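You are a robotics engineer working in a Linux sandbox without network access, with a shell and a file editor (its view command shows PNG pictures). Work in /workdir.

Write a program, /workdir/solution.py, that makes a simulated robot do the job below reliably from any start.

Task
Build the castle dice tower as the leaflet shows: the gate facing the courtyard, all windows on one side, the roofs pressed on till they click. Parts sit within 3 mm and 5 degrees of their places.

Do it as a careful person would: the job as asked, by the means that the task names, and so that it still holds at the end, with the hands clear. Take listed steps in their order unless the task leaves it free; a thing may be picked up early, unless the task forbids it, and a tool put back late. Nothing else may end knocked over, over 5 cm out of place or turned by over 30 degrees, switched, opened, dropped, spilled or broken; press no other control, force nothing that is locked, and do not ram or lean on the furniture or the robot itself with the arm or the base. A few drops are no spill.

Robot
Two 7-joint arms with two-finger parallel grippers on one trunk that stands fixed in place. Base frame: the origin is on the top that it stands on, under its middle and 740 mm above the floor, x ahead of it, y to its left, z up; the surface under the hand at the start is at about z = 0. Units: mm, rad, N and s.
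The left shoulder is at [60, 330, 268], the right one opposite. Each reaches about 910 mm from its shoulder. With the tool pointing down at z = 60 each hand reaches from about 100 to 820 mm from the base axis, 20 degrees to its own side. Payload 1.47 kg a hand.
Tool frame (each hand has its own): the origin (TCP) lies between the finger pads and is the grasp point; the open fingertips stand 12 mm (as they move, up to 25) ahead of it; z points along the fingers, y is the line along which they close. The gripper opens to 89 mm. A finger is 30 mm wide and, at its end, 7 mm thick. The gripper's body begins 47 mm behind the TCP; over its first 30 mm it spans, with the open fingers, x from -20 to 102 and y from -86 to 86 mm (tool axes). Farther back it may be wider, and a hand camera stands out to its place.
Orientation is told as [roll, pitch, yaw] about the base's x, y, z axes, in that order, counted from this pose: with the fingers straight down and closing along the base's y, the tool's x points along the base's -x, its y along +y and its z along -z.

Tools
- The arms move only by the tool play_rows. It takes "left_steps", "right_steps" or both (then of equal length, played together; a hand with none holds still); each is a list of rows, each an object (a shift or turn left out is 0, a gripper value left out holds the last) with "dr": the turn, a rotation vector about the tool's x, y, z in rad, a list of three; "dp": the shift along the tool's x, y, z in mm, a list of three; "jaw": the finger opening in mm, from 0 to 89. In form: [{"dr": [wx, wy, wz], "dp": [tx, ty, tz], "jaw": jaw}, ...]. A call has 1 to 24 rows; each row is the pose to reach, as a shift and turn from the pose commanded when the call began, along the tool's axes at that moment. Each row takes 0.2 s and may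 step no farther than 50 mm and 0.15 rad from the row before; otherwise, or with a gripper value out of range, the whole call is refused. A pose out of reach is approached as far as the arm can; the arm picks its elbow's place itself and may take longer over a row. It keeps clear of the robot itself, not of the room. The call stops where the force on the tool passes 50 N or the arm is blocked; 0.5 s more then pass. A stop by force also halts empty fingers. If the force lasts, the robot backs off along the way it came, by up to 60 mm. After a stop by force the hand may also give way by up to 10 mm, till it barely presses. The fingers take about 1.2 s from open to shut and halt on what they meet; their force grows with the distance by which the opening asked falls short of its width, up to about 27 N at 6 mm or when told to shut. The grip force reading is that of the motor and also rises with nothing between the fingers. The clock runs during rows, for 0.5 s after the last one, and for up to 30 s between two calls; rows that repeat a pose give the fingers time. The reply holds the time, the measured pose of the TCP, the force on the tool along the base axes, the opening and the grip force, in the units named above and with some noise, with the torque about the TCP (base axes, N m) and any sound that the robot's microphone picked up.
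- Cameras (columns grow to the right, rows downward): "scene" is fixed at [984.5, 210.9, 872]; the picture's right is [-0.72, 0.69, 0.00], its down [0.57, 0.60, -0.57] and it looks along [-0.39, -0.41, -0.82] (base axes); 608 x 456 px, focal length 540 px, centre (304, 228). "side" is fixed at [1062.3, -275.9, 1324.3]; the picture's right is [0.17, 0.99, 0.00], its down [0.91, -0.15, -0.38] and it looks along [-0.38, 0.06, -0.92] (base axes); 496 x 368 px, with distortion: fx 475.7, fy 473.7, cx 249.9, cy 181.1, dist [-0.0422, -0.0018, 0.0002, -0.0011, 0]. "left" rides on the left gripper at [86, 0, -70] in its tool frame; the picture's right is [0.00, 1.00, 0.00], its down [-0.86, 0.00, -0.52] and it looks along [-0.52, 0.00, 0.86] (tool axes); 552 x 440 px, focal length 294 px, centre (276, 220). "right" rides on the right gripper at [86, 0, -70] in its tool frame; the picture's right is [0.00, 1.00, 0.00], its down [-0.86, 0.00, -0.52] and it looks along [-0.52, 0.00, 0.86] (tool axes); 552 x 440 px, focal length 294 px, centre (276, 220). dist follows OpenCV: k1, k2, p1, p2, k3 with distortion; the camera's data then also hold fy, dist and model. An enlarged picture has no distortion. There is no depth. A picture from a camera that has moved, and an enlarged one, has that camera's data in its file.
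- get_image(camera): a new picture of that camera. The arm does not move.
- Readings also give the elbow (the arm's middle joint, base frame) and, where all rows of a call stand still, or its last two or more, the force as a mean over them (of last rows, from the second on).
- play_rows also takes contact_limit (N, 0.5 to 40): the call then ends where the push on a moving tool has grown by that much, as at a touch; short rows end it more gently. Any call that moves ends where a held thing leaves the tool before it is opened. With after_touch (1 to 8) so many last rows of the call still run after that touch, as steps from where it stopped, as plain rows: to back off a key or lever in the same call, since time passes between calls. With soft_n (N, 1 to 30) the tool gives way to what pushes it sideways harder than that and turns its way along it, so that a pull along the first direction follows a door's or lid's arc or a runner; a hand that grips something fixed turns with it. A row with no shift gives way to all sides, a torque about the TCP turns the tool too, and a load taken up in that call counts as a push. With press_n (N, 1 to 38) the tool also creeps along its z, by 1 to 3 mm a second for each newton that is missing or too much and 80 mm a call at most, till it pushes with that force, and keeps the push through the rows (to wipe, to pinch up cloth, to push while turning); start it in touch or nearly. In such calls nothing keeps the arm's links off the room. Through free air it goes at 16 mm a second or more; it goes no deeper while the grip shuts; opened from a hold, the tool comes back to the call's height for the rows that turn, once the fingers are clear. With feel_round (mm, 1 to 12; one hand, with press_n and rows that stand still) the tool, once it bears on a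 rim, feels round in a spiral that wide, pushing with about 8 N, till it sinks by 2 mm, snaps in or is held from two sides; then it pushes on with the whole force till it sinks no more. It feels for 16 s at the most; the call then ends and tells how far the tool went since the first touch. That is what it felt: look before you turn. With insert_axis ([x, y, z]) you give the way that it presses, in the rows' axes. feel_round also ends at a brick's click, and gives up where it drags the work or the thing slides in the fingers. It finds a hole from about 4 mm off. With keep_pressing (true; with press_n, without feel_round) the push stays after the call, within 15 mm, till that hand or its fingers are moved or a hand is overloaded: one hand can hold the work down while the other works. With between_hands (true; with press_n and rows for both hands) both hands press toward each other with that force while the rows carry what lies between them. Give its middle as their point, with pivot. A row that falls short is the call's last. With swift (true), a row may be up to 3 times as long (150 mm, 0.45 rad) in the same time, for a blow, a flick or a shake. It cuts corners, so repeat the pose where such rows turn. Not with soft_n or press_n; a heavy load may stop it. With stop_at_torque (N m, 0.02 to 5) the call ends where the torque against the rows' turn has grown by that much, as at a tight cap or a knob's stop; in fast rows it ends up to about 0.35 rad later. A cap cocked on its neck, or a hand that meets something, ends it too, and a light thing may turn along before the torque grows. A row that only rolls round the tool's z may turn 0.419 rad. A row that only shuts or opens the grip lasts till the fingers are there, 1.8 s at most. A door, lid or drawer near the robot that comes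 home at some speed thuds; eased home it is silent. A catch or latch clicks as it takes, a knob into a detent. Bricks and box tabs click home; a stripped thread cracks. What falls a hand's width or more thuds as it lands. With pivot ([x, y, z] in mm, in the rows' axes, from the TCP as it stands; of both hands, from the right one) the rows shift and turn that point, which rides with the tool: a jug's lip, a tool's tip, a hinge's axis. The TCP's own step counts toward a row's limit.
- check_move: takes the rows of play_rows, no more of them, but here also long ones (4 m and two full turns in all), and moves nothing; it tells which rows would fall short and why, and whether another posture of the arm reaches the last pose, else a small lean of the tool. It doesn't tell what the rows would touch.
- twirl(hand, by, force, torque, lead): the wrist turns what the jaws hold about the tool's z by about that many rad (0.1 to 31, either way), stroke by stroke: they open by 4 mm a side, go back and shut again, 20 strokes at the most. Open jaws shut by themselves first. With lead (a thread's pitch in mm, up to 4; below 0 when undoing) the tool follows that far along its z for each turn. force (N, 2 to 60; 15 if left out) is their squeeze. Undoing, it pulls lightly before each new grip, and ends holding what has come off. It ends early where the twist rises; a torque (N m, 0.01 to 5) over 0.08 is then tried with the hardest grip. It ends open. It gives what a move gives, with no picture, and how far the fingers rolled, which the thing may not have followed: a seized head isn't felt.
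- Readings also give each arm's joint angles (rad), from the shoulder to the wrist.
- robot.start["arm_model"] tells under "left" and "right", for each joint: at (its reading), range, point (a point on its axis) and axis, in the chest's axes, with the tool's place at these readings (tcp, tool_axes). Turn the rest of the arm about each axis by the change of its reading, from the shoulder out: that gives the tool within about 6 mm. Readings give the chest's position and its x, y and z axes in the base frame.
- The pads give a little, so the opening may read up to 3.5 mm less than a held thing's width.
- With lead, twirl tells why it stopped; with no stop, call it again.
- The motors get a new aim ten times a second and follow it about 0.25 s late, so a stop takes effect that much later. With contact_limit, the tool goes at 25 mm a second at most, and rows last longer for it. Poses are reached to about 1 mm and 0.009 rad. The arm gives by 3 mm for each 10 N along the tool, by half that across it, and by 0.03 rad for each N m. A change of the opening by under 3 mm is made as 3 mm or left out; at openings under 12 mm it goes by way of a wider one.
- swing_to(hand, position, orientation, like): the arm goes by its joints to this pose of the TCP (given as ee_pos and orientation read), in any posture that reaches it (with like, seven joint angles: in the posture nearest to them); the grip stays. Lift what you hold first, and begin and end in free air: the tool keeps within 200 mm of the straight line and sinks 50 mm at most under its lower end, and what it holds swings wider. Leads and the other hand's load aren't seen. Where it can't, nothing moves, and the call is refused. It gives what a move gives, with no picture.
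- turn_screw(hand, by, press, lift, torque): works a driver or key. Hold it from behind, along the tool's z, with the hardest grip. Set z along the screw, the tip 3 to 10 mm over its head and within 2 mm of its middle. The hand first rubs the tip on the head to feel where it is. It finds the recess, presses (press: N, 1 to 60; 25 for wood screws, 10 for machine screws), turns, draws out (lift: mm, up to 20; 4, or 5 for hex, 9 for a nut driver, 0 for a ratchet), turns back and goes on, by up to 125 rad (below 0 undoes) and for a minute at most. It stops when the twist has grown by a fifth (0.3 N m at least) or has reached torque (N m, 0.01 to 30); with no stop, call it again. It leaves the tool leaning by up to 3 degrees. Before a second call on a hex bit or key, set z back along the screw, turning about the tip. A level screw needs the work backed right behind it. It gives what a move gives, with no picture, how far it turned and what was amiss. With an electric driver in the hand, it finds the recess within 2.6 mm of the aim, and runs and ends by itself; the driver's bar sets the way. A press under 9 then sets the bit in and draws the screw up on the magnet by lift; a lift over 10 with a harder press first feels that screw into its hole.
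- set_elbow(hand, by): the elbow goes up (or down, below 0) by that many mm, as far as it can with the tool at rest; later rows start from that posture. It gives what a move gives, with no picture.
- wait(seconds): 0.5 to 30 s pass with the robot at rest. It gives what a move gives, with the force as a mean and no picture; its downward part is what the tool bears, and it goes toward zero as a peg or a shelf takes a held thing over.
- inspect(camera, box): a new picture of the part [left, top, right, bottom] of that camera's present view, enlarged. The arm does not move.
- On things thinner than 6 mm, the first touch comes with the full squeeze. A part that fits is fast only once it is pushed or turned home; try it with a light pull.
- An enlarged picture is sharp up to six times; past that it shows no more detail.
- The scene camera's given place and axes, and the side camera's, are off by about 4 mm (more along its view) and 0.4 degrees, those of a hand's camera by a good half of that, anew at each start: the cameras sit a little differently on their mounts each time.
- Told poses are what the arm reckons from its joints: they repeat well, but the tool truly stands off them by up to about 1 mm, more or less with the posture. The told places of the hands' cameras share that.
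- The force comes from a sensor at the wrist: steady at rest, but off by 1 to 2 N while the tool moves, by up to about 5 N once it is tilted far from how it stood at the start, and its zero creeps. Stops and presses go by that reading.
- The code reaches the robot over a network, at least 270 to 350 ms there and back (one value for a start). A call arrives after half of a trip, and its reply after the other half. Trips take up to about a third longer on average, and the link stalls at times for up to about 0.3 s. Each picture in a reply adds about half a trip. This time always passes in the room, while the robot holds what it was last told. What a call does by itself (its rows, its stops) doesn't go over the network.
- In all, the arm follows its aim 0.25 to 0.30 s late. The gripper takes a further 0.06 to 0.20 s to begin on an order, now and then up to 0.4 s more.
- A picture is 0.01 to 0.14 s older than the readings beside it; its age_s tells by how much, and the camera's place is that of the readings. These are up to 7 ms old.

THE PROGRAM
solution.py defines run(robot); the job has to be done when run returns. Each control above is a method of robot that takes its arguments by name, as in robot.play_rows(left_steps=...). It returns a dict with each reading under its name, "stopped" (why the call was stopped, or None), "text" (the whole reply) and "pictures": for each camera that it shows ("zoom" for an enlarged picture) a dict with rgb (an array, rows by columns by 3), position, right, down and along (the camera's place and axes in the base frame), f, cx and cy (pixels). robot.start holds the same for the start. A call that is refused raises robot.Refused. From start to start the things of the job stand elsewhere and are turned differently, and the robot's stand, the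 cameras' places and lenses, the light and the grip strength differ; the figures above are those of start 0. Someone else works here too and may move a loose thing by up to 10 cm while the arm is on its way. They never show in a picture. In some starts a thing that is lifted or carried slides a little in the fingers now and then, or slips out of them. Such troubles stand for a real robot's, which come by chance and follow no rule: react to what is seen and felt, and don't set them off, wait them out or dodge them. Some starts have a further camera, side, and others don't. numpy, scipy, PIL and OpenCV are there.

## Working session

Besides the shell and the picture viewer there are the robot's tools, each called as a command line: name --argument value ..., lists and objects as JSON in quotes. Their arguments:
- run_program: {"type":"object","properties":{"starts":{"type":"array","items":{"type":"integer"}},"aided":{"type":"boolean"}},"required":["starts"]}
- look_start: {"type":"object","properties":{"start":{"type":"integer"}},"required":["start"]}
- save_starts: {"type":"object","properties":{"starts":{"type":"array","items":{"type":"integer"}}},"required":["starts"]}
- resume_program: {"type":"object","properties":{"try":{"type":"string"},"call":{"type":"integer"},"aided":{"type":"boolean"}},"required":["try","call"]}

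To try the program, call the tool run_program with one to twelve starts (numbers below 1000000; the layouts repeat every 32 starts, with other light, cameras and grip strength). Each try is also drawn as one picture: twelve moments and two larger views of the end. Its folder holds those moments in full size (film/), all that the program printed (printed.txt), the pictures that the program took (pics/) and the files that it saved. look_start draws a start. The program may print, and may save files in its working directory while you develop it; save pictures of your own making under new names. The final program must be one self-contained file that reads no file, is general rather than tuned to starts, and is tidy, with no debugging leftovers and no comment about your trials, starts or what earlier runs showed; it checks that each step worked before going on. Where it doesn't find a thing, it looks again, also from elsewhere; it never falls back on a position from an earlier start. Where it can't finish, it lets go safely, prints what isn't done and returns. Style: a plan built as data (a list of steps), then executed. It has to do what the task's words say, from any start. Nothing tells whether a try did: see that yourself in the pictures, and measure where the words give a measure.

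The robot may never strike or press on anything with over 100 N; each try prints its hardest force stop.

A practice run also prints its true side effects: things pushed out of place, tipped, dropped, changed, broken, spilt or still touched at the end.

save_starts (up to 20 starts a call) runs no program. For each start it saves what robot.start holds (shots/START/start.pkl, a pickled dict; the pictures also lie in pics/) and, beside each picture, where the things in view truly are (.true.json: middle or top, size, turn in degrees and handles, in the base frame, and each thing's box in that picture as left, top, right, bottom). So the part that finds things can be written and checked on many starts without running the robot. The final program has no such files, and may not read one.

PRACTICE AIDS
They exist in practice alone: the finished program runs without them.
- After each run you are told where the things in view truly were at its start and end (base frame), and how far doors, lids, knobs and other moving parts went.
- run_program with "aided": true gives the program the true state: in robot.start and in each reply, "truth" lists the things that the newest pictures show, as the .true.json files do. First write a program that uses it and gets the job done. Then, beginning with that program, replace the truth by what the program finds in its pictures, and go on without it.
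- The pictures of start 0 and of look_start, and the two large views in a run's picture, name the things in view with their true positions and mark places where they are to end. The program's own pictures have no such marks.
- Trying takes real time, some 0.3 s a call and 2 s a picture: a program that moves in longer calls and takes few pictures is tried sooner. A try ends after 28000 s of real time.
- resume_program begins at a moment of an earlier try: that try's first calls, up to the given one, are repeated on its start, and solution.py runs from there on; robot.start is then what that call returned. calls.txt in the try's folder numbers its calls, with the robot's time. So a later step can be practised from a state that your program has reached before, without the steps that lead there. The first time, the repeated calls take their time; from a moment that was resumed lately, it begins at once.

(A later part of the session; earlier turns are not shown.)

```bash
cd /workdir && cat src/c_vision.py
```

```text
# ------------------------------------------------------------------ pictures

def ramp(value, zero, one):
    return np.clip((value - zero) / (one - zero), 0, 1)


def tints(rgb):
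    """Warmth, greenness and brightness of each pixel, on a log scale."""
    r, g, b = np.log(cv2.GaussianBlur(rgb.astype(np.float32), (0, 0), 0.7) + 6).transpose(2, 0, 1)
    return np.dstack([(r - b) / 2, g - (r + b) / 2, g])


def mat_tint(rgb):
    """The tint of the green table mat, which serves as the white balance."""
    pixels = tints(rgb)[::3, ::3].reshape(-1, 3)
    tint = np.array([0.0, 0.15, 4.7])
    for width in (0.09, 0.06, 0.05, 0.05):
        near = (np.abs(pixels - tint) < (3 * width, width, 0.8)).all(1)
        if near.sum() > 200:
            tint = np.median(pixels[near], axis=0)
    return tint


def camera_pose(picture):
    return axes_pose(picture["position"], [picture[k] for k in ("right", "down", "along")])


def unhidden(points, eye, others):
    """Which of the points the eye sees past the other things, given as pairs of shape and pose."""
    seen = np.ones(len(points), bool)
    for shape, pose in others:
        rays, middle = points - eye, apply(pose, shape.middle) - eye
        near = seen & (norm(np.cross(rays, middle), axis=1) < shape.radius * norm(rays, axis=1))
        if near.any():
            seen[near] = ~shape.hides(apply(inv(pose), points[near]), apply(inv(pose), eye))
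    return seen


class View:
    """A picture with its camera."""

    def __init__(self, picture, pose=None, mat=None):
        self.pose = camera_pose(picture) if pose is None else pose
        self.f = picture["f"]
        self.centre = np.array([picture["cx"], picture["cy"]]) - 0.5
        self.rgb = np.ascontiguousarray(picture["rgb"])
        self.size = np.array(self.rgb.shape[1::-1])
        self.mat = mat_tint(self.rgb) if mat is None else mat
        self.colour, self.edge_map = lru_cache(None)(self._colour), lru_cache(None)(self._edge_map)

    @property
    def eye(self):
        return self.pose[:3, 3]

    def depth(self, points):
        return (np.asarray(points) - self.eye) @ self.pose[:3, 2]

    def project(self, points):
        local = (np.asarray(points) - self.eye) @ self.pose[:3, :3]
        return local[..., :2] / np.maximum(local[..., 2:], 1) * self.f + self.centre

    def on_level(self, pixels, z):
        """Where the pixels' rays meet the level z."""
        flat = (np.asarray(pixels, float) - self.centre) / self.f
        rays = np.concatenate([flat, np.ones(flat.shape[:-1] + (1,))], -1) @ self.pose[:3, :3].T
        return self.eye + rays * ((z - self.eye[2]) / np.minimum(rays[..., 2], -1e-3))[..., None]

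    def scale(self, point):
        """Pixels per mm at the point."""
        return self.f / max(self.depth(point), 20.0)

    def inside(self, pixels, border=0):
        return ((pixels >= border) & (pixels < self.size - 1 - border)).all(-1)

    def box_round(self, points):
        """The part of the picture that holds the points, a sixth of the whole at least."""
        pixels = np.clip(self.project(points), 0, self.size)
        low, high = pixels.min(0), pixels.max(0)
        half = self.size / 2 * np.clip(((high - low) / self.size).max(), 1 / 6, 1)
        middle = np.clip((low + high) / 2, half, self.size - half)
        return [int(v) for v in np.round(np.r_[middle - half, middle + half])]

    @cached_property
    def tone(self):
        return cv2.GaussianBlur(np.sqrt(self.rgb.astype(np.float32) + 8), (0, 0), 0.8)

    @cached_property
    def tint(self):
        return tints(self.rgb) - (self.mat - (0, 0.15, 0)).astype(np.float32)

    def _colour(self, name):
        """How well each pixel goes with the named colour, from 0 to 1."""
        warm, green, bright = self.tint.transpose(2, 0, 1)
        strength, hue = np.hypot(warm, green), np.arctan2(green, warm) / DEG

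        def hued(middle, half, least):
            off = np.abs((hue - middle + 180) % 360 - 180)
            return ramp(off, half + 6, half - 6) * ramp(strength, 0.75 * least, 1.25 * least)

        neutral = ramp(np.abs(green), 0.11, 0.06) * ramp(np.abs(warm), 0.24, 0.16)
        return {
            "blue": lambda: hued(-172, 26, 0.25),
            "purple": lambda: hued(-100, 32, 0.3),
            "red": lambda: hued(-41, 18, 0.25),
            "yellow": lambda: hued(37, 16, 0.33),
            "orange": lambda: hued(14, 24, 0.65),
            "tan": lambda: hued(20, 20, 0.11) * ramp(strength, 0.6, 0.45),
            "felt": lambda: hued(97, 26, 0.33),
            "mat": lambda: ramp(np.abs(green - 0.16), 0.1, 0.06) * ramp(np.abs(warm), 0.24, 0.16),
            "white": lambda: neutral * ramp(bright, -0.1, 0.2),
            "paper": lambda: neutral * ramp(bright, -0.35, -0.05),
            "dark": lambda: ramp(bright, -0.15, -0.45),
            "stone": lambda: ramp(np.abs(green + 0.07), 0.17, 0.12) * ramp(np.abs(warm - 0.17), 0.38, 0.28),
        }[name]().astype(np.float32)

    def _edge_map(self, width):
        """For each pixel and eight directions across: how clearly an edge runs within that many pixels."""
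        tone = cv2.GaussianBlur(self.tone, (0, 0), 0.25 * width) * np.float32(np.hypot(1, 0.2 * width) / 8)
        dx, dy = cv2.Sobel(tone, -1, 1, 0), cv2.Sobel(tone, -1, 0, 1)
        slopes = np.dstack([norm(dx * np.cos(a) + dy * np.sin(a), axis=2) for a in np.arange(8) * np.pi / 8])
        slopes = np.maximum(slopes - np.roll(slopes, 4, axis=2), 0)
        return cv2.dilate((slopes / (slopes + 0.25)).astype(np.float32), np.ones((width, width)))

    def lookup(self, table, pixels, *layer):
        """The table's values at the pixels; 0 outside the picture."""
        column, row = np.moveaxis(np.clip(pixels + 0.5, 0, self.size - 1).astype(int), -1, 0)
        return table[(row, column, *layer)] * self.inside(pixels)

    def tinge(self, name, points):
        """For each point: 1 where it has the named colour, -1 where not, 0 outside the picture."""
        pixels = self.project(points)
        return 2 * self.lookup(self.colour(name), pixels) - self.inside(pixels)

    def edge_points(self, shape, pose, others=(), spacing=5.0):
        """The thing's edge points that show here, with their pixels and normals in the picture."""
        spacing /= self.scale(apply(pose, shape.middle))
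        points, directions = shape.samples(apply(inv(pose), self.eye), spacing)
        points, directions = apply(pose, points), directions @ pose[:3, :3].T
        pixels = self.project(points)
        keep = self.inside(pixels, 4)
        keep[keep] = unhidden(points[keep], self.eye, others)
        along = self.project(points + 0.1 * directions) - pixels
        keep &= norm(along, axis=1) > 0.02 * self.scale(apply(pose, shape.middle))
        normals = along[keep, ::-1] * (1, -1) / norm(along[keep], axis=1, keepdims=True)
        return points[keep], pixels[keep], normals

    def steepness(self, pixels, normals, reach):
        """Offsets along the normals, half a pixel apart, and the picture's slope at each."""
        offsets = np.arange(-reach - 1, reach + 1.1, 0.5)
        tones = 0
        for aside in (-2.0, 0.0, 2.0):
            spots = (pixels + aside * normals[:, ::-1] * (1, -1))[:, None] + offsets[:, None] * normals[:, None]
            tones = tones + cv2.remap(self.tone, spots.astype(np.float32), None, cv2.INTER_CUBIC,
                                      borderMode=cv2.BORDER_REPLICATE) / 3
        return offsets[1:-1], norm(tones[:, 2:] - tones[:, :-2], axis=2)

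    def nearest_edges(self, pixels, normals, reach):
        """How far along each normal an edge lies, and how clear it is."""
        offsets, slope = self.steepness(pixels, normals, reach)
        peaks = (slope[:, 1:-1] >= slope[:, 2:]) & (slope[:, 1:-1] > slope[:, :-2])
        appeal = peaks * np.sqrt(slope[:, 1:-1]) * np.exp(-0.5 * (offsets[1:-1] / (0.6 * reach)) ** 2)
        best, rows = appeal.argmax(1) + 1, np.arange(len(pixels))
        a, b, c = (slope[rows, best + k] for k in (-1, 0, 1))
        fine = np.clip(0.25 * (a - c) / np.minimum(a - 2 * b + c, -1e-6), -0.5, 0.5)
        return offsets[best] + fine, ramp(b, 0.1, 0.45) * peaks.any(1)

    def sensitivity(self, points, normals, about):
        """Pixels along the normals for each mm and rad of a motion in the frame `about`."""
        local = (points - self.eye) @ self.pose[:3, :3]
        pull = np.c_[normals, -(normals * local[:, :2]).sum(1) / local[:, 2]] * self.f / local[:, 2:]
        pull = pull @ self.pose[:3, :3].T @ about[:3, :3]
        return np.c_[pull, np.cross(apply(inv(about), points), pull)]


@dataclass
class Fit:
    pose: np.ndarray
    quality: float  # the share of the model's edges that the picture bears out


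def fair_shares(normals):
    """Weights that give the edges of each direction about the same say."""
    weights = 1 / np.maximum(((normals @ normals.T) ** 8).mean(1), 0.1)
    return weights / weights.sum()


def level_frame(shape, pose):
    """A frame with z up at the thing's middle."""
    return frame(apply(pose, shape.middle), heading(pose))


def best_start(view, shape, pose, ranges, others=(), about=None):
    """Tries a grid of motions (half ranges for the six axes) and gives the pose that best meets edges."""
    about = level_frame(shape, pose) if about is None else about
    points, pixels, normals = view.edge_points(shape, pose, others, spacing=8.0)
    if len(points) < 8:
        return pose
    gain = view.sensitivity(points, normals, about)
    ranges = np.array(ranges, float)
    travel = ranges * np.sqrt((gain ** 2).mean(0))
    step = max(1.5, (np.prod(2 * travel[ranges > 0] + 1) / 9000) ** (1 / np.count_nonzero(ranges)))
    grid = np.array(list(product(*[np.linspace(-r, r, 2 * int(np.ceil(t / step)) + 1)
                                   for r, t in zip(ranges, travel)])))
    moves = grid @ gain.T
    reach = int(np.abs(moves).max()) + 2
    offsets, slope = view.steepness(pixels, normals, reach)
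    slope = cv2.dilate(slope / (slope + 0.4), np.ones((1, 2 * int(step) - 1)))
    columns = np.round((moves - offsets[0]) * 2).astype(int)
    scores = slope[np.arange(len(points)), columns] @ fair_shares(normals)
    scores -= 0.02 * norm(grid / np.maximum(ranges, 1e-9), axis=1)
    return about @ from_vector(grid[scores.argmax()]) @ inv(about) @ pose


def fit(view, shape, pose, freedom, others=(), about=None, start=None, reaches=(5, 3, 2, 2)):
    """Moves the model onto the picture's edges; `freedom` is how far it may stray on each of six axes."""
    about = level_frame(shape, pose) if about is None else about
    stiffness = np.diag(1 / np.square(freedom))
    motion = np.zeros(6) if start is None else to_vector(inv(about) @ start @ inv(pose) @ about)
    quality = 0.0
    for reach in reaches:
        now = about @ from_vector(motion)
        points, pixels, normals = view.edge_points(shape, now @ inv(about) @ pose, others)
        if len(points) < 10:
            return Fit(pose, 0.0)
        offsets, clear = view.nearest_edges(pixels, normals, reach)
        gain, step = view.sensitivity(points, normals, now), np.zeros(6)
        for width in np.geomspace(reach, 0.25 * reach, 5):
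            weights = clear / (1 + ((offsets - gain @ step) / width) ** 2)
            step = np.linalg.solve((gain.T * weights) @ gain + stiffness,
                                   gain.T @ (weights * offsets) - stiffness @ motion)
        motion = to_vector(from_vector(motion) @ from_vector(step))
        quality = float(fair_shares(normals) @ (clear * ramp(np.abs(offsets - gain @ step), 1.3, 0.6)))
    return Fit(about @ from_vector(motion) @ inv(about) @ pose, quality)


def colour_share(view, shape, pose):
    """How much of the thing's picture has its colour."""
    mask = np.zeros(view.size[::-1], np.uint8)
    for solid in shape.painted:
        corners = np.clip(view.project(apply(pose, solid)), -1e4, 1e4)
        cv2.fillConvexPoly(mask, cv2.convexHull(np.round(8 * corners).astype(np.int32)), 1, shift=3)
    return float(view.colour(shape.colour)[mask > 0].sum() / max(mask.sum(), 1))


def lock_on(view, shape, pose, play, others):
    """Fits a thing that lies within `play` mm of the pose, and weighs in its colour."""
    turn = min(0.3, 1.5 * play / shape.radius) * (bool(shape.turns) or lean(pose) > 0.1)
    if shape.holder and lean(pose) < 0.2:
        others = [*others, (shape.holder, pose)]
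    for part in (1.0, 0.4, 0.15)[:2 + bool(shape.sway)]:
        pose = best_start(view, shape, pose, np.array([play, play, 0, shape.sway, shape.sway, turn]) * part, others)
    result = fit(view, shape, pose, (5, 5, 0.3 if shape.sway else 1, *[0.004 + shape.sway] * 2, 0.1), others, reaches=(3, 2, 2))
    shown = view.inside(view.project(apply(result.pose, shape.corners)), -0.05 * view.size).mean()
    return Fit(result.pose, result.quality * np.sqrt(ramp(colour_share(view, shape, result.pose), 0, 0.35) * ramp(shown, 0, 0.8)))


def search(view, shape, rest, ground, others, count):
    """Finds things of this shape that lie as `rest` does, at any place and heading; best first.

    `ground` gives the level that things stand on at a point.
    """
    rest = shape.stood(shifted(rest, -apply(rest, shape.middle)), 0)
    height = apply(rest, shape.middle)[2]
    step = np.clip(shape.radius / 14, 2, 8)
    turns = shape.turns if abs(rest[2, 2]) > 0.99 else 1
    spread = norm(apply(rest, shape.corners)[:, :2], axis=1).max()
    yaws = np.linspace(0, 2 * np.pi / max(turns, 1), int(np.pi * spread / step / turns) + 1 if turns else 1, False)
    poses = [frame(yaw=yaw) @ rest for yaw in yaws]
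    scale = view.scale(view.on_level(view.size / 2, height))
    density = cv2.blur(view.colour(shape.colour), (int(1.2 * shape.radius * scale) + 1,) * 2)
    edges = view.edge_map(int(step * scale) | 1)
    corners = view.on_level(list(product(*zip((0, 0), view.size))), height)[:, :2]
    low, high = np.maximum(corners.min(0), (0, -900)), np.minimum(corners.max(0), 900)
    offsets = step * np.array(list(product(np.arange(-9.5, 10), np.arange(-9.5, 10), (0,))))
    hits = []
    for x, y in product(*[np.arange(a + 10 * step, b + 10 * step, 20 * step) for a, b in zip(low, high)]):
        tile = np.array([x, y, ground(np.array([x, y, 0]))])
        middles = tile + offsets + height * UP
        presence = ramp(view.lookup(density, view.project(middles)), 0.03, 0.15)
        keep = presence > 0
        keep[keep] = unhidden(middles[keep], view.eye, others)
        if not keep.any():
            continue
        for pose in poses:
            pose = shifted(pose, tile)
            points, directions = (rows @ pose[:3, :3].T for rows in shape.sketch(apply(inv(pose), view.eye)))
            points += pose[:3, 3]
            along = view.project(points + 0.1 * directions) - view.project(points)
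            bins = np.round(np.arctan2(along[:, 0], -along[:, 1]) * 8 / np.pi).astype(int) % 8
            scores = view.lookup(edges, view.project(points + offsets[keep, None]), bins).mean(1) * presence[keep]
            hits.append((scores.max(), shifted(pose, offsets[keep][scores.argmax()])))
    picked = []
    for score, pose in sorted(hits, key=lambda hit: -hit[0]):
        if len(picked) == count or score < 0.25:
            break
        if all(apart(pose, other) > 3 * step or angle_between(pose, other) > 7 * step / spread for other in picked):
            picked.append(pose)
    found = []
    for pose in picked:
        middle = apply(pose, shape.middle)
        pose = shifted(pose, view.on_level(view.project(middle), ground(middle) + height) - middle)
        found.append(lock_on(view, shape, pose, 1.5 * step, others))
    return sorted(found, key=lambda result: -result.quality)


def storey_turn(view, shape, pose, others, expected):
    """Tells a storey's four sides apart by its ramp and window; in doubt, it keeps to the pose expected."""
    top, scores = shape.corners[:, 2].max(), []
    mouth = np.array(list(product(np.linspace(-22, 22, 12), np.linspace(-22, 22, 12), (top,))))
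    poses = [pose @ frame(yaw=k * np.pi / 2) for k in range(4)]

    def agreement(colour, points, there):
        return np.mean(view.tinge(colour, points) * np.where(there, 1, -1) * unhidden(points, view.eye, others))

    for turned in poses:
        eye = apply(inv(turned), view.eye)
        (x0, z0), (x1, z1) = shape.ramp
        normal, rays = np.array([z0 - z1, 0, x1 - x0]), mouth - eye
        steps = (((x0, 0, z0) - eye) @ normal) / (rays @ normal)
        x, y, _ = (eye + rays * steps[:, None]).T
        score = agreement("felt", apply(turned, mouth), (steps > 1) & (x > x0) & (x < x1) & (np.abs(y) < 25))
        for side in poses:
            if apply(inv(side), view.eye)[1] < -50:
                score += 0.3 * agreement("yellow", apply(side, shape.window), side is turned)
        scores.append(score + 0.1 * (expected is not None and angle_between(turned, expected) < 0.3))
    return poses[np.argmax(scores)]


def facing(point):
    """Rows [x, y, heading] of the places from which the leaflet would face the point."""
    yaw, away, aside = np.array(list(product(np.arange(0, 360, 5) * DEG, range(90, 400, 14), range(-196, 200, 14)))).T
    places = np.c_[point[0] - away * np.cos(yaw) + aside * np.sin(yaw),
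                   point[1] - away * np.sin(yaw) - aside * np.cos(yaw), yaw]
    return places[norm(places[:, :2], axis=1) < norm(point[:2]) + 50]


def find_tent(views, shape, places):
    """Finds the leaflet near one of the places, by the colours at its marks."""
    def score(places):
        x, y, yaw = places.T[..., None]
        cos, sin, total = np.cos(yaw), np.sin(yaw), 0
        for view, (colour, weight, points) in product(views, shape.marks):
            u, v, z = points.T
            placed = np.stack([x + cos * u - sin * v, y + sin * u + cos * v, z + 0 * x], -1)
            front = cos * (view.eye[0] - x) + sin * (view.eye[1] - y) > -0.25 * view.eye[2]
            total = total + weight * (view.tinge(colour, placed) * front).mean(1)
        return total

    for step in (14.0, 7.0, 3.0):
        best = places[np.argsort(-score(places))[:20]]
        places = best[:, None] + np.array(list(product((-2, -1, 0, 1, 2), repeat=3))) * (step, step, step / 200)
        places = places.reshape(-1, 3)
    scores = score(places)
    x, y, yaw = places[scores.argmax()]
    return Fit(frame((x, y, 0), yaw), scores.max())


def calibrate(picture, opening, mount):
    """The true pose of a hand's camera in the tool's frame, from the finger pads that it sees."""
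    view, pads = View(picture, mount), pads_shape(opening)
    start = best_start(view, pads, np.eye(4), (6, 6, 10, 0, 0, 0.015), about=mount)
    result = fit(view, pads, np.eye(4), (2, 2, 2.5, 0.004, 0.004, 0.004), about=mount, start=start)
    return Fit(inv(result.pose) @ mount, result.quality)
```

```bash
cd /workdir && cat src/d_arm.py src/e_planner.py
```

```text
# ------------------------------------------------------------------ arms

TURN_STEP = 0.5 * DEG  # rows take effect in steps of this angle and of 1 mm
MOUNT = frame((86, 0, -70.5), pitch=-31.15 * DEG) @ frame(yaw=np.pi / 2)  # a hand's camera in the tool's frame


def chain_of_balls(start, end, radius):
    """Rows [x, y, z, radius] of balls that fill a rod."""
    count = int(norm(np.subtract(end, start)) / radius) + 2
    return np.c_[np.linspace(start, end, count), np.full(count, radius)]


def carried(poses, balls):
    """The balls as each of the poses carries them."""
    centres = balls[:, :3] @ poses[:, :3, :3].transpose(0, 2, 1) + poses[:, None, :3, 3]
    return np.dstack([centres, np.broadcast_to(balls[:, 3], centres.shape[:2])])


@lru_cache(None)
def hand_balls(opening):
    """Balls in the tool's frame that fill the gripper and its camera."""
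    y, tip = opening / 2, fingertip(opening)
    half = [(x, y + 3.5, tip - back, 3.5) for x in np.linspace(-12.5, 12.5, 6) for back in np.arange(3.5, 40, 5)]
    half += [(x, y + out, tip, 0) for x in (-16, 16) for out in (0, 7)]
    half += [(x, y + 8.5, tip - back, 5.5) for x in (-5, 5) for back in (17.5, 25, 33, 41)]
    half += [(x, y + out, tip - back, 13) for x in (-6, 6) for out, back in ((13, 50), (28, 60))]
    half += [(0, y / 2 + 32, -64, 19), (0, 24, -72, 27), (0, 14, -102, 40)]
    body = [(0, 0, -72, 27), (0, 0, -140, 42), (-45, 0, -100, 23), (93, 0, -81, 25), (65, 0, -112, 20)]
    return np.r_[half, np.array(half) * (1, -1, 1, 1), body]


class Chain:
    """The joints of one arm; works on many postures at once."""

    def __init__(self, model, chest):
        self.limits = np.array(model["range"], float)
        undo, points, axes = chest, [], []
        for point, axis, reading in zip(model["point"], model["axis"], model["at"]):
            axis = np.array(axis) / norm(axis)
            points.append(apply(undo, point))
            axes.append(undo[:3, :3] @ axis)
            undo = undo @ frame(point) @ from_vector(np.r_[0, 0, 0, -reading * axis]) @ inv(frame(point))
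        self.points, self.axes = np.array(points), np.array(axes)
        self.home = undo @ axes_pose(model["tcp"], model["tool_axes"])
        self.twists = np.zeros((7, 4, 4))
        self.twists[:, :3, :3] = [np.cross(np.eye(3), axis) for axis in axes]
        self.twists[:, :3, 3] = np.cross(points, axes)
        forearm = points[4] + axes[4] * ((points[3] - points[4]) @ axes[4])
        bend = points[6] - 97 * self.home[:3, 2]
        self.balls = [(1, chain_of_balls((points[0] + points[2]) / 2, points[2], 75)),
                      (3, chain_of_balls(points[3], forearm, 62)),
                      (4, chain_of_balls(forearm, points[4], 55)),
                      (5, chain_of_balls(points[5], bend, 55)),
                      (5, chain_of_balls(bend, points[6], 45))]

    def links(self, joints):
        angles = np.atleast_2d(joints)[..., None, None]
        links = np.eye(4) + np.sin(angles) * self.twists + (1 - np.cos(angles)) * (self.twists @ self.twists)
        for k in range(1, 7):
            links[:, k] = links[:, k - 1] @ links[:, k]
        return links

    def tools(self, joints):
        return self.links(joints)[:, 6] @ self.home

    def body(self, joints):
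        links = self.links(joints)
        return np.concatenate([carried(links[:, k], balls) for k, balls in self.balls], axis=1)

    def solve(self, tools, seed=None):
        """Elbow-up postures for these poses of the tool, and how far each keeps off limits and stretched joints."""
        def turn_left(now):
            return Rotation.from_matrix(tools[:, :3, :3] @ now[:, :3, :3].transpose(0, 2, 1)).as_rotvec()

        joints = np.tile([0, 0.4, 0, 1.7, 0, 1.04, 0] if seed is None else seed, (len(tools), 1)).astype(float)
        if seed is None:
            wrist = tools[:, :3, 3] - 247 * tools[:, :3, 2] - self.points[0]
            joints[:, 0] = np.arctan2(wrist[:, 1], wrist[:, 0]) * self.axes[0, 2]
            left = self.tools(joints)[:, :3, :3].transpose(0, 2, 1) @ tools[:, :3, :3]
            roll = np.arctan2(left[:, 1, 0] - left[:, 0, 1], left[:, 0, 0] + left[:, 1, 1])
            joints[:, 6] = roll * (self.axes[6] @ self.home[:3, 2])
        free = [0, 1, 3, 4, 5, 6]
        for _ in range(20):
            links = self.links(joints)
            now = links[:, 6] @ self.home
            error = np.c_[tools[:, :3, 3] - now[:, :3, 3], 200 * turn_left(now)]
            if np.abs(error).max() < 0.05:
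                break
            axes = np.einsum("nkij,kj->nki", links[..., :3, :3], self.axes)
            points = np.einsum("nkij,kj->nki", links[..., :3, :3], self.points) + links[..., :3, 3]
            gain = np.dstack([np.cross(axes, now[:, None, :3, 3] - points), 200 * axes])[:, free]
            step = np.linalg.solve(gain @ gain.transpose(0, 2, 1) + 25 * np.eye(6), gain @ error[..., None])[..., 0]
            joints[:, free] += step / np.maximum(1, np.abs(step).max(1, keepdims=True) / 0.4)
        if seed is None:
            joints[:, 6] = (joints[:, 6] + np.pi) % (2 * np.pi) - np.pi
        leeway = np.c_[joints - self.limits[:, 0], self.limits[:, 1] - joints,
                       1.25 - np.abs(joints[:, 3] - 1.8), np.abs(joints[:, 5]) - 0.05]
        return joints, np.where(norm(error, axis=1) < 0.5, leeway.min(1), -1)


class Arm:
    """One arm with its gripper and camera. Both arms share the dict of the newest readings."""

    def __init__(self, robot, side, readings):
        self.robot, self.side, self.readings = robot, side, readings
        self.chain = Chain(robot.start["arm_model"][side], axes_pose(readings["chest position"], readings["chest axes"]))
        picture = robot.start["pictures"][side]
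        mount = calibrate(picture, self.opening, MOUNT)
        self.mount = mount.pose if mount.quality > 0.6 else inv(self.tool) @ camera_pose(picture)
        self.lens = View(picture)
        self.rest = frame((330, np.sign(self.chain.points[0, 1]) * 500, 330), np.pi) @ DOWN
        self.settled = True
        self.clicks = 0  # how many were heard during its moves
        self.twin = column_shape(), frame(self.chain.points[0] * (1, -1, 0))
        self.load = self.grip = self.origin = None  # what it holds, how, and where it took it from

    @property
    def tool(self):
        return frame(self.readings[f"{self.side}_ee_pos"], *self.readings[f"{self.side}_orientation"][::-1]) @ DOWN

    @property
    def joints(self):
        return np.array(self.readings[f"{self.side}_joint angles"], float)

    @property
    def opening(self):
        return self.readings[f"{self.side}_opening"]

    @property
    def resting(self):
        return apart(self.tool, self.rest) < 30

    def note(self, reply, may_stop=False):
        self.readings.update(reply)
        self.settled = False
        self.clicks += "snap" in reply["text"]
        if self.load:
            self.load.pose = self.tool @ inv(self.grip.hold)
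            if abs(self.opening - self.grip.width) > 2.5:
                lost, self.load = self.load, None
                lost.known = False
                raise Trouble(f"the {lost.kind} slipped out of the fingers")
        if reply["stopped"] and not may_stop:
            raise Trouble(f"the {self.side} arm was stopped: {reply['stopped']}")
        return reply

    def play(self, rows, **options):
        return self.note(self.robot.play_rows(**{f"{self.side}_steps": rows}, **options), "contact_limit" in options)

    def jaw(self, opening):
        self.play([{"jaw": float(np.clip(opening, 0, 89))}])

    def glide(self, goal, pace=35.0, point=(0, 0, 0), jaw=None, **options):
        """Goes straight to the goal at `pace` mm a row; `point`, in the tool's frame, arrives most exactly."""
        move = inv(self.tool) @ goal
        wanted = to_vector(move)[3:]
        turns = (np.round(wanted / TURN_STEP) + list(product((-1, 0, 1), (-1, 0, 1), (0,)))) * TURN_STEP
        shifts = apply(move, point) - Rotation.from_rotvec(turns).apply(np.array(point, float))
        best = np.argmin(norm(shifts - np.round(shifts), axis=1) ** 2 + (30 * norm(turns - wanted, axis=1)) ** 2)
        shift, turn = np.round(shifts[best]), turns[best]
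        count = int(np.clip(np.ceil(max(norm(shift) / pace, norm(turn) / 0.13)), 1, 22))
        shares = np.minimum(np.arange(1, count + 3) / count, 1)
        rows = [{"dp": (share * shift).tolist(), "dr": (share * turn).tolist()} for share in shares]
        if jaw is not None:
            rows[0]["jaw"] = float(np.clip(jaw, 0, 89))
        return self.play(rows, **options)

    def carry(self, pose, pace=5.0, force=4.0):
        """Brings what the hand holds straight to the pose; tells whether it got there without a touch."""
        point = inv(self.grip.hold)[:3, 3]
        return not self.glide(pose @ self.grip.hold, pace, point, contact_limit=force)["stopped"]

    def aim(self, pose, within=0.5):
        """Like `carry`, but corrects what is left over."""
        for _ in range(3):
            if not self.carry(pose):
                return False
            if apart(self.load.pose, pose) < within:
                break
        return True

    def holds_at(self, pose):
        """Notes where the held part is seen to be."""
        self.load.pose, self.grip = pose, replace(self.grip, hold=inv(pose) @ self.tool)

    def bear_down(self, rows, force, **options):
        """Plays the rows while the tool presses straight down."""
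        if lean(self.tool @ DOWN) > 0.12:
            options["insert_axis"] = (-self.tool[2, :3]).tolist()
        self.play(rows, press_n=force, **options)

    def swing(self, goal, joints):
        orientation = Rotation.from_matrix((goal @ DOWN)[:3, :3]).as_euler("xyz")
        return self.note(self.robot.swing_to(hand=self.side, position=goal[:3, 3].tolist(),
                                             orientation=orientation.tolist(), like=joints.tolist()))

    def look(self, points=None):
        """A picture from the hand's camera at rest, enlarged round the points."""
        if not self.settled:
            self.note(self.robot.wait(seconds=0.5))
            self.settled = True
        self.lens.pose = self.tool @ self.mount
        if points is None:
            picture = self.robot.get_image(camera=self.side)["pictures"][self.side]
        else:
            picture = self.robot.inspect(camera=self.side, box=self.lens.box_round(points))["pictures"]["zoom"]
        return View(picture, self.lens.pose, self.lens.mat)


# ------------------------------------------------------------------ planning of grips and ways

HOVER = 55.0  # height from which a hand goes straight down to a part
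RELEASE = 4.0  # how far each finger opens to let go


def clearance(balls, solids):
    """For each set of balls, how far it keeps off the table and the solids, up to 30 mm."""
    centres, radii = balls[..., :3], balls[..., 3]
    gaps = np.minimum(centres[..., 2] - radii, 30.0)
    low, high = (centres - radii[..., None]).min(1), (centres + radii[..., None]).max(1)
    for shape, pose in solids:
        corners = apply(pose, shape.corners)
        first, last = corners.min(0) - 30, corners.max(0) + 30
        sets = np.flatnonzero(((high > first) & (low < last)).all(1))
        reach = radii[sets, :, None]
        row, column = np.nonzero(((centres[sets] + reach > first) & (centres[sets] - reach < last)).all(2))
        near = sets[row], column
        if len(row):
            gaps[near] = np.minimum(gaps[near], shape.distance(apply(inv(pose), centres[near])) - radii[near])
    return gaps.min(1)


def wrists(tools):
    return tools[:, :3, 3] - 247 * tools[:, :3, 2]


def within_reason(tools):
    """Which poses of the tool have the fingers level with each other and the wrist off the table."""
    return (np.abs(tools[:, 2, 1]) < 0.25) & (wrists(tools)[:, 2] > 70)


def posture_costs(arm, tools, opening, solids, least=1.0):
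    """How awkward each pose of the tool is to come straight down to; infinite where that cannot be done."""
    solids = solids + [arm.twin]
    costs, gaps = np.full(len(tools), np.inf), np.full(len(tools), -np.inf)
    left = np.flatnonzero(within_reason(tools) & (norm(wrists(tools) - arm.chain.points[0], axis=1) < 730))
    if len(left):
        gaps[left] = clearance(carried(tools[left], hand_balls(opening)), solids)
        left = np.flatnonzero(gaps > least)
    if len(left):
        joints, leeway = arm.chain.solve(tools[left])
        above, leeway_above = arm.chain.solve(frame(HOVER * UP) @ tools[left])
        room = clearance(arm.chain.body(joints), solids)
        gaps[left] = np.minimum(gaps[left], clearance(carried(frame(20 * UP) @ tools[left], hand_balls(opening)), solids))
        strain = ramp(np.abs(joints[:, 6]), 2.0, 3.0) + ramp(joints[:, 3], 1.2, 0.7) + ramp(np.abs(joints[:, 5]), 0.6, 0.2)
        cost = 0.5 * strain + 0.5 * ramp(gaps[left], 5, 0) + ramp(room, 30, 0) + 0.1 * np.abs(joints[:, 4])
        usable = (np.minimum(leeway, leeway_above) > 0.2) & (np.abs(above - joints).max(1) < 0.6)
        costs[left] = np.where(usable & (room > 0) & (gaps[left] > least), cost, np.inf)
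    return costs


@dataclass(frozen=True, eq=False)
class Grip:
    hold: np.ndarray  # the tool in the part's frame
    width: float
    slack: float  # the room for each finger as it comes down
    cost: float
    felt: bool = False  # whether a touch has told how deep the part sits in the fingers

    @property
    def opening(self):
        return self.width + 2 * self.slack


@lru_cache(None)
def grips(shape):
    """The ways to hold a part, the plainest first."""
    found = []
    for pinch, width, depths, offsets, cost in shape.pinches:
        for angle, flip, depth, offset, slack in product(np.arange(-120, 121, 7.5), (0, np.pi), depths, offsets, (6, 3)):
            hold = pinch @ frame(pitch=angle * DEG) @ frame(yaw=flip) @ DOWN
            hold = hold @ frame((offset, 0, depth - fingertip(width)))
            extra = abs(angle) / 30 + abs(offset) / 12 + 0.2 * (depth != depths[0]) + 0.4 * (slack < 6)
            found.append(Grip(hold, width, slack, cost + extra))
    return sorted(found, key=lambda grip: grip.cost)


def equal_turns(shape):
    """The turns about its z that leave a part as it was."""
    count = 1 if shape.ramp is not None else shape.turns or 24
    return [frame(yaw=2 * np.pi * k / count) for k in range(count)]


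def grip_costs(arm, some, poses, solids, letting_go):
    """Posture costs for each of some grips at each pose of the part."""
    costs = np.zeros((len(some), len(poses)))
    openings = np.array([grip.width + 2 * RELEASE if letting_go else grip.opening for grip in some])
    for opening in np.unique(openings):
        holds = np.array([grip.hold for grip, wide in zip(some, openings) if wide == opening])
        tools = (np.array(poses) @ holds[:, None]).reshape(-1, 4, 4)
        costs[openings == opening] = posture_costs(arm, tools, opening, solids).reshape(len(holds), -1)
    return costs


@dataclass
class Transfer:
    cost: float
    arm: Arm
    grip: Grip
    source: np.ndarray
    goal: int  # which of the goals


def transfers(arms, some, sources, goals, solids):
    """The ways to bring a part from one of its equal poses to a goal with one of some grips."""
    some = [grip for grip in some if within_reason(sources @ grip.hold).any() and within_reason(goals @ grip.hold).any()]
    for arm in arms:
        taking = grip_costs(arm, some, sources, solids, letting_go=False)
        able = np.flatnonzero(np.isfinite(taking.min(1)))
        for k, placing in zip(able, grip_costs(arm, [some[k] for k in able], goals, solids, letting_go=True)):
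            cost = some[k].cost + taking[k].min() + 0.3 * arm.resting
            for goal in np.flatnonzero(np.isfinite(placing)):
                yield Transfer(cost + placing[goal], arm, some[k], sources[taking[k].argmin()], goal)


def best_transfer(arms, shape, pose, goals, solids, onward=None):
    """The best way to bring a part to one of the goals in one grip, or None.

    With `onward`, a second grip has to lead from that goal to one of these poses.
    """
    sources, goals = pose @ np.array(equal_turns(shape)), np.array(goals)
    ways, further = [], np.full(len(goals), 0.0 if onward is None else np.inf)
    best, done, every = None, 0, grips(shape)
    while done < len(every) and not (best and best.cost < every[done].cost + 0.6):
        some = every[done:done + done // 2 + 4]
        done += len(some)
        ways += transfers(arms, some, sources, goals, solids)
        if onward is not None:
            for way in transfers(arms, some, np.array(onward), goals, solids):
                further[way.goal] = min(further[way.goal], way.cost)
        best = min((way for way in ways if np.isfinite(further[way.goal])),
                   key=lambda way: way.cost + further[way.goal], default=None)
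    return best


def routes(arm, goal, solids):
    """Clear ways to the goal, short ones first: how far to rise, and the postures to swing through."""
    balls, solids = hand_balls(round(arm.opening)), solids + [arm.twin]
    if arm.load:
        points = np.concatenate([np.linspace(*edge, 4) for edge in arm.load.shape.edges])
        balls = np.r_[balls, np.c_[apply(inv(arm.grip.hold), points), np.zeros(len(points))]]
    heights = np.array([0, 30, 60, 100, 150])
    lifts = np.array([frame(height * UP) for height in heights])
    starts, start_leeway = arm.chain.solve(lifts @ arm.tool, arm.joints)
    ends, end_leeway = arm.chain.solve(lifts @ goal)
    options = list(product(np.flatnonzero((start_leeway > 0.08) | (heights == 0)), np.flatnonzero(end_leeway > 0.08),
                           (0, 0.15, 0.35, 0.6)))
    options.sort(key=lambda o: heights[o[0]] + heights[o[1]] + 500 * o[2] + 60 * bool(o[2]))
    for margin, (a, b, back) in product((14, 6), options):
        between = (starts[a] + ends[b]) / 2 - back * np.array([0, 1, 0, -0.5, 0, -0.5, 0])
        stops = [starts[a]] + [between] * bool(back) + [ends[b]]
        for first, last in zip(stops, stops[1:]):
            joints = np.linspace(first, last, int(np.abs(last - first).max() / 0.06) + 3)
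            tools = arm.chain.tools(joints)
            off_line = tools[:, :3, 3] - np.linspace(tools[0, :3, 3], tools[-1, :3, 3], len(tools))
            if (norm(off_line, axis=1).max() > 170 or tools[:, 2, 3].min() < tools[[0, -1], 2, 3].min() - 35
                    or clearance(carried(tools, balls), solids).min() < margin
                    or clearance(arm.chain.body(joints), solids).min() < margin - 14):
                break
        else:
            yield heights[a], stops[1:]
```

```bash
cd /workdir && cat src/f_table.py
```

```text
# ------------------------------------------------------------------ what is on the table

GROUNDS = {"courtyard": COURT_TOP, "orange tray": TRAY_FLOOR, "white tray": TRAY_FLOOR}
OVERVIEW = 285.0  # the tool's height for a look over the table
DOUBTFUL, SEEN, CERTAIN = 0.45, 0.62, 0.88  # qualities of a fit


@dataclass(eq=False)
class Thing:
    kind: str
    home: str  # the ground on which to look for it first
    pose: np.ndarray = None  # where it was last seen
    known: bool = False  # whether it is still taken to be there
    seat: np.ndarray = None  # its place in the courtyard's frame, once it is built in
    clicked: bool = False

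    @property
    def shape(self):
        return SHAPES[self.kind]

    @property
    def middle(self):
        return apply(self.pose, self.shape.middle)


class Table:
    """Keeps track of the things on the table and moves the arms among them."""

    def __init__(self, robot, things):
        self.robot, self.things = robot, things
        readings = dict(robot.start)
        self.arms = [Arm(robot, side, readings) for side in ("left", "right")]
        self.fixtures = [(stand_shape(), np.eye(4))]
        self.leaflet = headroom_shape(), np.eye(4)
        self.courtyard = self.all("courtyard")[0]
        self.courtyard.seat = np.eye(4)

    def all(self, kind):
        return [thing for thing in self.things if thing.kind == kind]

    def known(self, *but):
        return [thing for thing in self.things if thing.known and thing not in but]

    def built(self):
        return [thing for thing in self.things if thing.seat is not None and thing is not self.courtyard]

    def solids(self, *but):
        return [(thing.shape, thing.pose) for thing in self.known(*but)] + self.fixtures + [self.leaflet]

    def occluders(self, arm, *but):
        return self.solids(*but) + [(fingers_shape(round(arm.opening)), arm.tool)]

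    def ground(self, point):
        """The level of what a loose part would stand on at the point."""
        for thing in self.known():
            if thing.kind in GROUNDS and (np.abs(apply(inv(thing.pose), point)) < thing.shape.corners.max(0))[:2].all():
                return GROUNDS[thing.kind]
        return 0.0

    def relocate(self, thing, pose):
        """Notes where a thing is; what is built on the courtyard goes with it."""
        if thing is self.courtyard:
            for part in self.built():
                part.pose = pose @ inv(thing.pose) @ part.pose
        if thing.pose is None and thing.shape.holder and lean(pose) < 0.2:
            self.fixtures.append((thing.shape.holder, pose))
        thing.pose, thing.known = pose, True

    # ---- getting about

    def park(self, *but):
        for arm in self.arms:
            if arm not in but and not arm.resting:
                self.move(arm, arm.rest)

    def travel(self, arm, goal):
        self.park(arm)
        self.move(arm, goal)

    def move(self, arm, goal):
        if norm(arm.tool[:3, 3] - goal[:3, 3]) < 15 and angle_between(arm.tool, goal) < 0.15:
            arm.glide(goal)
            return
        base = arm.tool
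        for rise, postures in routes(arm, goal, self.solids(arm.load)):
            try:
                if base[2, 3] + rise < arm.tool[2, 3] - 5:
                    continue
                if base[2, 3] + rise > arm.tool[2, 3] + 5:
                    arm.glide(shifted(base, rise * UP))
                for joints in postures:
                    arm.swing(arm.chain.tools(joints)[0], joints)
            except self.robot.Refused:
                if apart(arm.tool, base) < 5:
                    continue
                break
            if norm(arm.tool[:3, 3] - goal[:3, 3]) > 4:
                arm.glide(goal)
            return
        raise Trouble(f"the {arm.side} arm finds no clear way")

    def hover_over(self, point):
        """Brings a hand high above the point, with its camera looking down on it; gives that arm, or None."""
        options = []
        for arm in [arm for arm in self.arms if arm.load] or self.arms:
            outward = np.arctan2(*(point - arm.chain.points[0])[1::-1])
            turns, tilts = np.array(list(product(np.arange(-90, 91, 30) * DEG, (0, 0.25, 0.5)))).T
            tools = np.array([frame((*point[:2], 0), outward, -tilt) @ frame(OVERVIEW * UP, np.pi + turn) @ DOWN
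                              for turn, tilt in zip(turns, tilts)]) @ frame((0.2 * OVERVIEW, 0, 0))
            costs = posture_costs(arm, tools, 89, self.solids(arm.load), least=20) + np.abs(turns) + 4 * tilts
            options.append((costs.min() + norm(point - arm.tool[:3, 3]) / 300, tools[costs.argmin()], arm))
        cost, tool, arm = min(options, key=lambda option: option[0])
        if not np.isfinite(cost):
            return None
        self.travel(arm, tool)
        if not arm.load and arm.opening < 80:
            arm.jaw(89)
        return arm

    # ---- finding things

    def candidates(self, view, thing, others):
        """Where the thing may be in the view, in any of the ways it can lie; the likeliest first."""
        ground = (lambda point: 0.0) if thing.kind in GROUNDS else self.ground
        count = 4 + 3 * sum(not other.known for other in self.all(thing.kind))
        found = [result for rest in thing.shape.rests for result in search(view, thing.shape, rest, ground, others, count)]
        return sorted(found, key=lambda result: 0.03 * lean(result.pose) - result.quality)

    def is_free(self, thing, pose):
        """Whether nothing else that is known takes up the room that the thing would have."""
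        points = apply(pose, [(solid.mean(0) + corner) / 2 for solid in thing.shape.solids for corner in solid])
        return thing.kind in GROUNDS or all(other.shape.distance(apply(inv(other.pose), points)).min() > -1
                                            for other in self.known(thing) if other.kind not in GROUNDS)

    def note_sighting(self, thing, pose, view, others):
        if thing.shape.ramp is not None and lean(pose) < 0.2:
            pose = storey_turn(view, thing.shape, pose, others, thing.pose if thing.known else None)
        self.relocate(thing, pose)

    def close_up(self, arm, thing, pose, others):
        """An enlarged picture of where the thing should be, and its best fit in that."""
        view = arm.look(thing.shape.surroundings(pose, 20))
        result = lock_on(view, thing.shape, pose, 4, others)
        if result.quality < CERTAIN:
            rivals = [rival for rival in self.candidates(view, thing, others) if self.is_free(thing, rival.pose)]
            if rivals and rivals[0].quality > result.quality + 0.05:
                result = rivals[0]
        return view, result

    def take_stock(self, arm, view, kind):
        """Notes the missing things of this kind that the view shows; a doubtful one gets a closer picture."""
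        wanted = [thing for thing in self.all(kind) if not thing.known]
        doubts = 2 + len(wanted)
        others = self.occluders(arm, *self.built() * (kind in GROUNDS))
        for result in self.candidates(view, wanted[0], others):
            if not wanted or result.quality < DOUBTFUL or not self.is_free(wanted[0], result.pose):
                continue
            best_view = view
            if result.quality < CERTAIN and kind not in GROUNDS:
                doubts -= 1
                if doubts < 0:
                    break
                best_view, result = self.close_up(arm, wanted[0], result.pose, others)
            if result.quality > (DOUBTFUL if kind in GROUNDS else SEEN):
                self.note_sighting(wanted.pop(), result.pose, best_view, others)

    def is_gone(self, arm, view, thing):
        """Whether the thing ought to show in the view, and shows neither there nor in a closer picture."""
        shape, others = thing.shape, self.occluders(arm, thing)
        points = apply(thing.pose, shape.samples(apply(inv(thing.pose), view.eye), shape.radius / 10)[0])
        if (view.inside(view.project(points)) & unhidden(points, view.eye, others)).mean() < 0.65:
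            return False
        if lock_on(view, shape, thing.pose, 3, others).quality > SEEN:
            return False
        return lock_on(arm.look(shape.surroundings(thing.pose, 15)), shape, thing.pose, 3, others).quality < DOUBTFUL

    def overview(self, place, things):
        """Looks down on the place for whichever of the things are missing."""
        arm = self.hover_over(place)
        if arm:
            view = arm.look(Shape.circle(*place[:2], 0, 185))
            known = self.known()
            for thing in self.known(arm.load, *self.built()):
                thing.known = not self.is_gone(arm, view, thing)
            for kind in dict.fromkeys(thing.kind for thing in self.things if thing in things + known and not thing.known):
                self.take_stock(arm, view, kind)

    def seek(self, things, hints=()):
        """Looks at the hinted places, at the things' last places and ever farther round, till all are found."""
        places = list(hints) + [thing.middle for thing in things if thing.pose is not None and not thing.known]
        grounds = [thing for thing in self.known() if thing.kind in GROUNDS]
        places += [ground.middle for ground in sorted(grounds, key=lambda ground: ground.kind != things[0].home)]
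        places += [*Shape.circle(*places[0], 130, 4), *Shape.circle(*places[0], 320, 7)]
        for k, place in enumerate(places):
            if all(thing.known for thing in things):
                return
            if all(norm((place - earlier)[:2]) > 60 for earlier in places[:k]) and place[0] > 100:
                self.overview(place, things)
        for thing in things:
            if not thing.known:
                raise Trouble(f"the {thing.kind} cannot be found")

    def sight(self, arm, thing):
        """Measures the pose of a loose thing from close by."""
        others = self.occluders(arm, thing)
        view, result = self.close_up(arm, thing, thing.pose, others)
        if result.quality < SEEN:
            thing.known = False
            raise Trouble(f"the {thing.kind} is not where it was")
        self.note_sighting(thing, result.pose, view, others)

    def hints(self, scene, kind):
        """Where the scene camera suggests that a ground lies, with the mat round it."""
        def merit(result):
            border = SHAPES[kind].surroundings(result.pose, 30) * (1, 1, 0)
            return result.quality + 0.5 * scene.tinge("mat", border).mean()

        found = sorted(self.candidates(scene, self.all(kind)[0], []), key=merit, reverse=True)
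        return [result.pose[:3, 3] for result in found[:4]] or [np.array([480.0, 0.0, 0.0])]

    def survey(self):
        """Finds the leaflet, the courtyard, the trays and the parts on them."""
        self.park()
        scene = View(self.robot.get_image(camera="scene")["pictures"]["scene"])
        hints = {kind: self.hints(scene, kind) for kind in GROUNDS}
        tents = [find_tent([scene], shape, facing(hints["courtyard"][0])) for shape in LEAFLETS]
        shape, tent = max(zip(LEAFLETS, tents), key=lambda pair: pair[1].quality)
        self.leaflet = shape, tent.pose
        self.seek([self.courtyard], hints["courtyard"])
        views = [scene] + [arm.look() for arm in self.arms if not arm.resting]
        self.leaflet = shape, find_tent(views, shape, np.array([[*tent.pose[:2, 3], heading(tent.pose)]])).pose
        for kind in GROUNDS:
            self.seek([thing for thing in self.things if thing.home == kind], hints[kind][:1])

    def free_places(self, thing):
        """Poses on the trays in which a part can be set down for a new grip."""
        shape = thing.shape
        trays = [tray for tray in self.known(self.courtyard) if tray.kind in GROUNDS]
        grid = list(product(*[np.linspace(-1, 1, 6) * (half - shape.radius) for half in (125, 112)], (TRAY_FLOOR,)))
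        spots = np.concatenate([apply(tray.pose, grid) for tray in trays])
        room = np.min([other.distance(apply(inv(pose), spots + 4 * UP)) for other, pose in self.solids(thing, *trays)], 0)
        detour = norm(spots - self.courtyard.middle, axis=1) + 0.3 * norm(spots - thing.middle, axis=1)
        order = [k for k in np.argsort(detour - 4 * np.minimum(room, shape.radius + 50)) if room[k] > shape.radius + 8]
        return [shape.stood(frame(spots[k], yaw) @ shifted(rest, -apply(rest, shape.middle)), TRAY_FLOOR)
                for k, yaw, rest in product(order[:12:2], np.arange(0, 360, 30) * DEG, shape.steady)]
```

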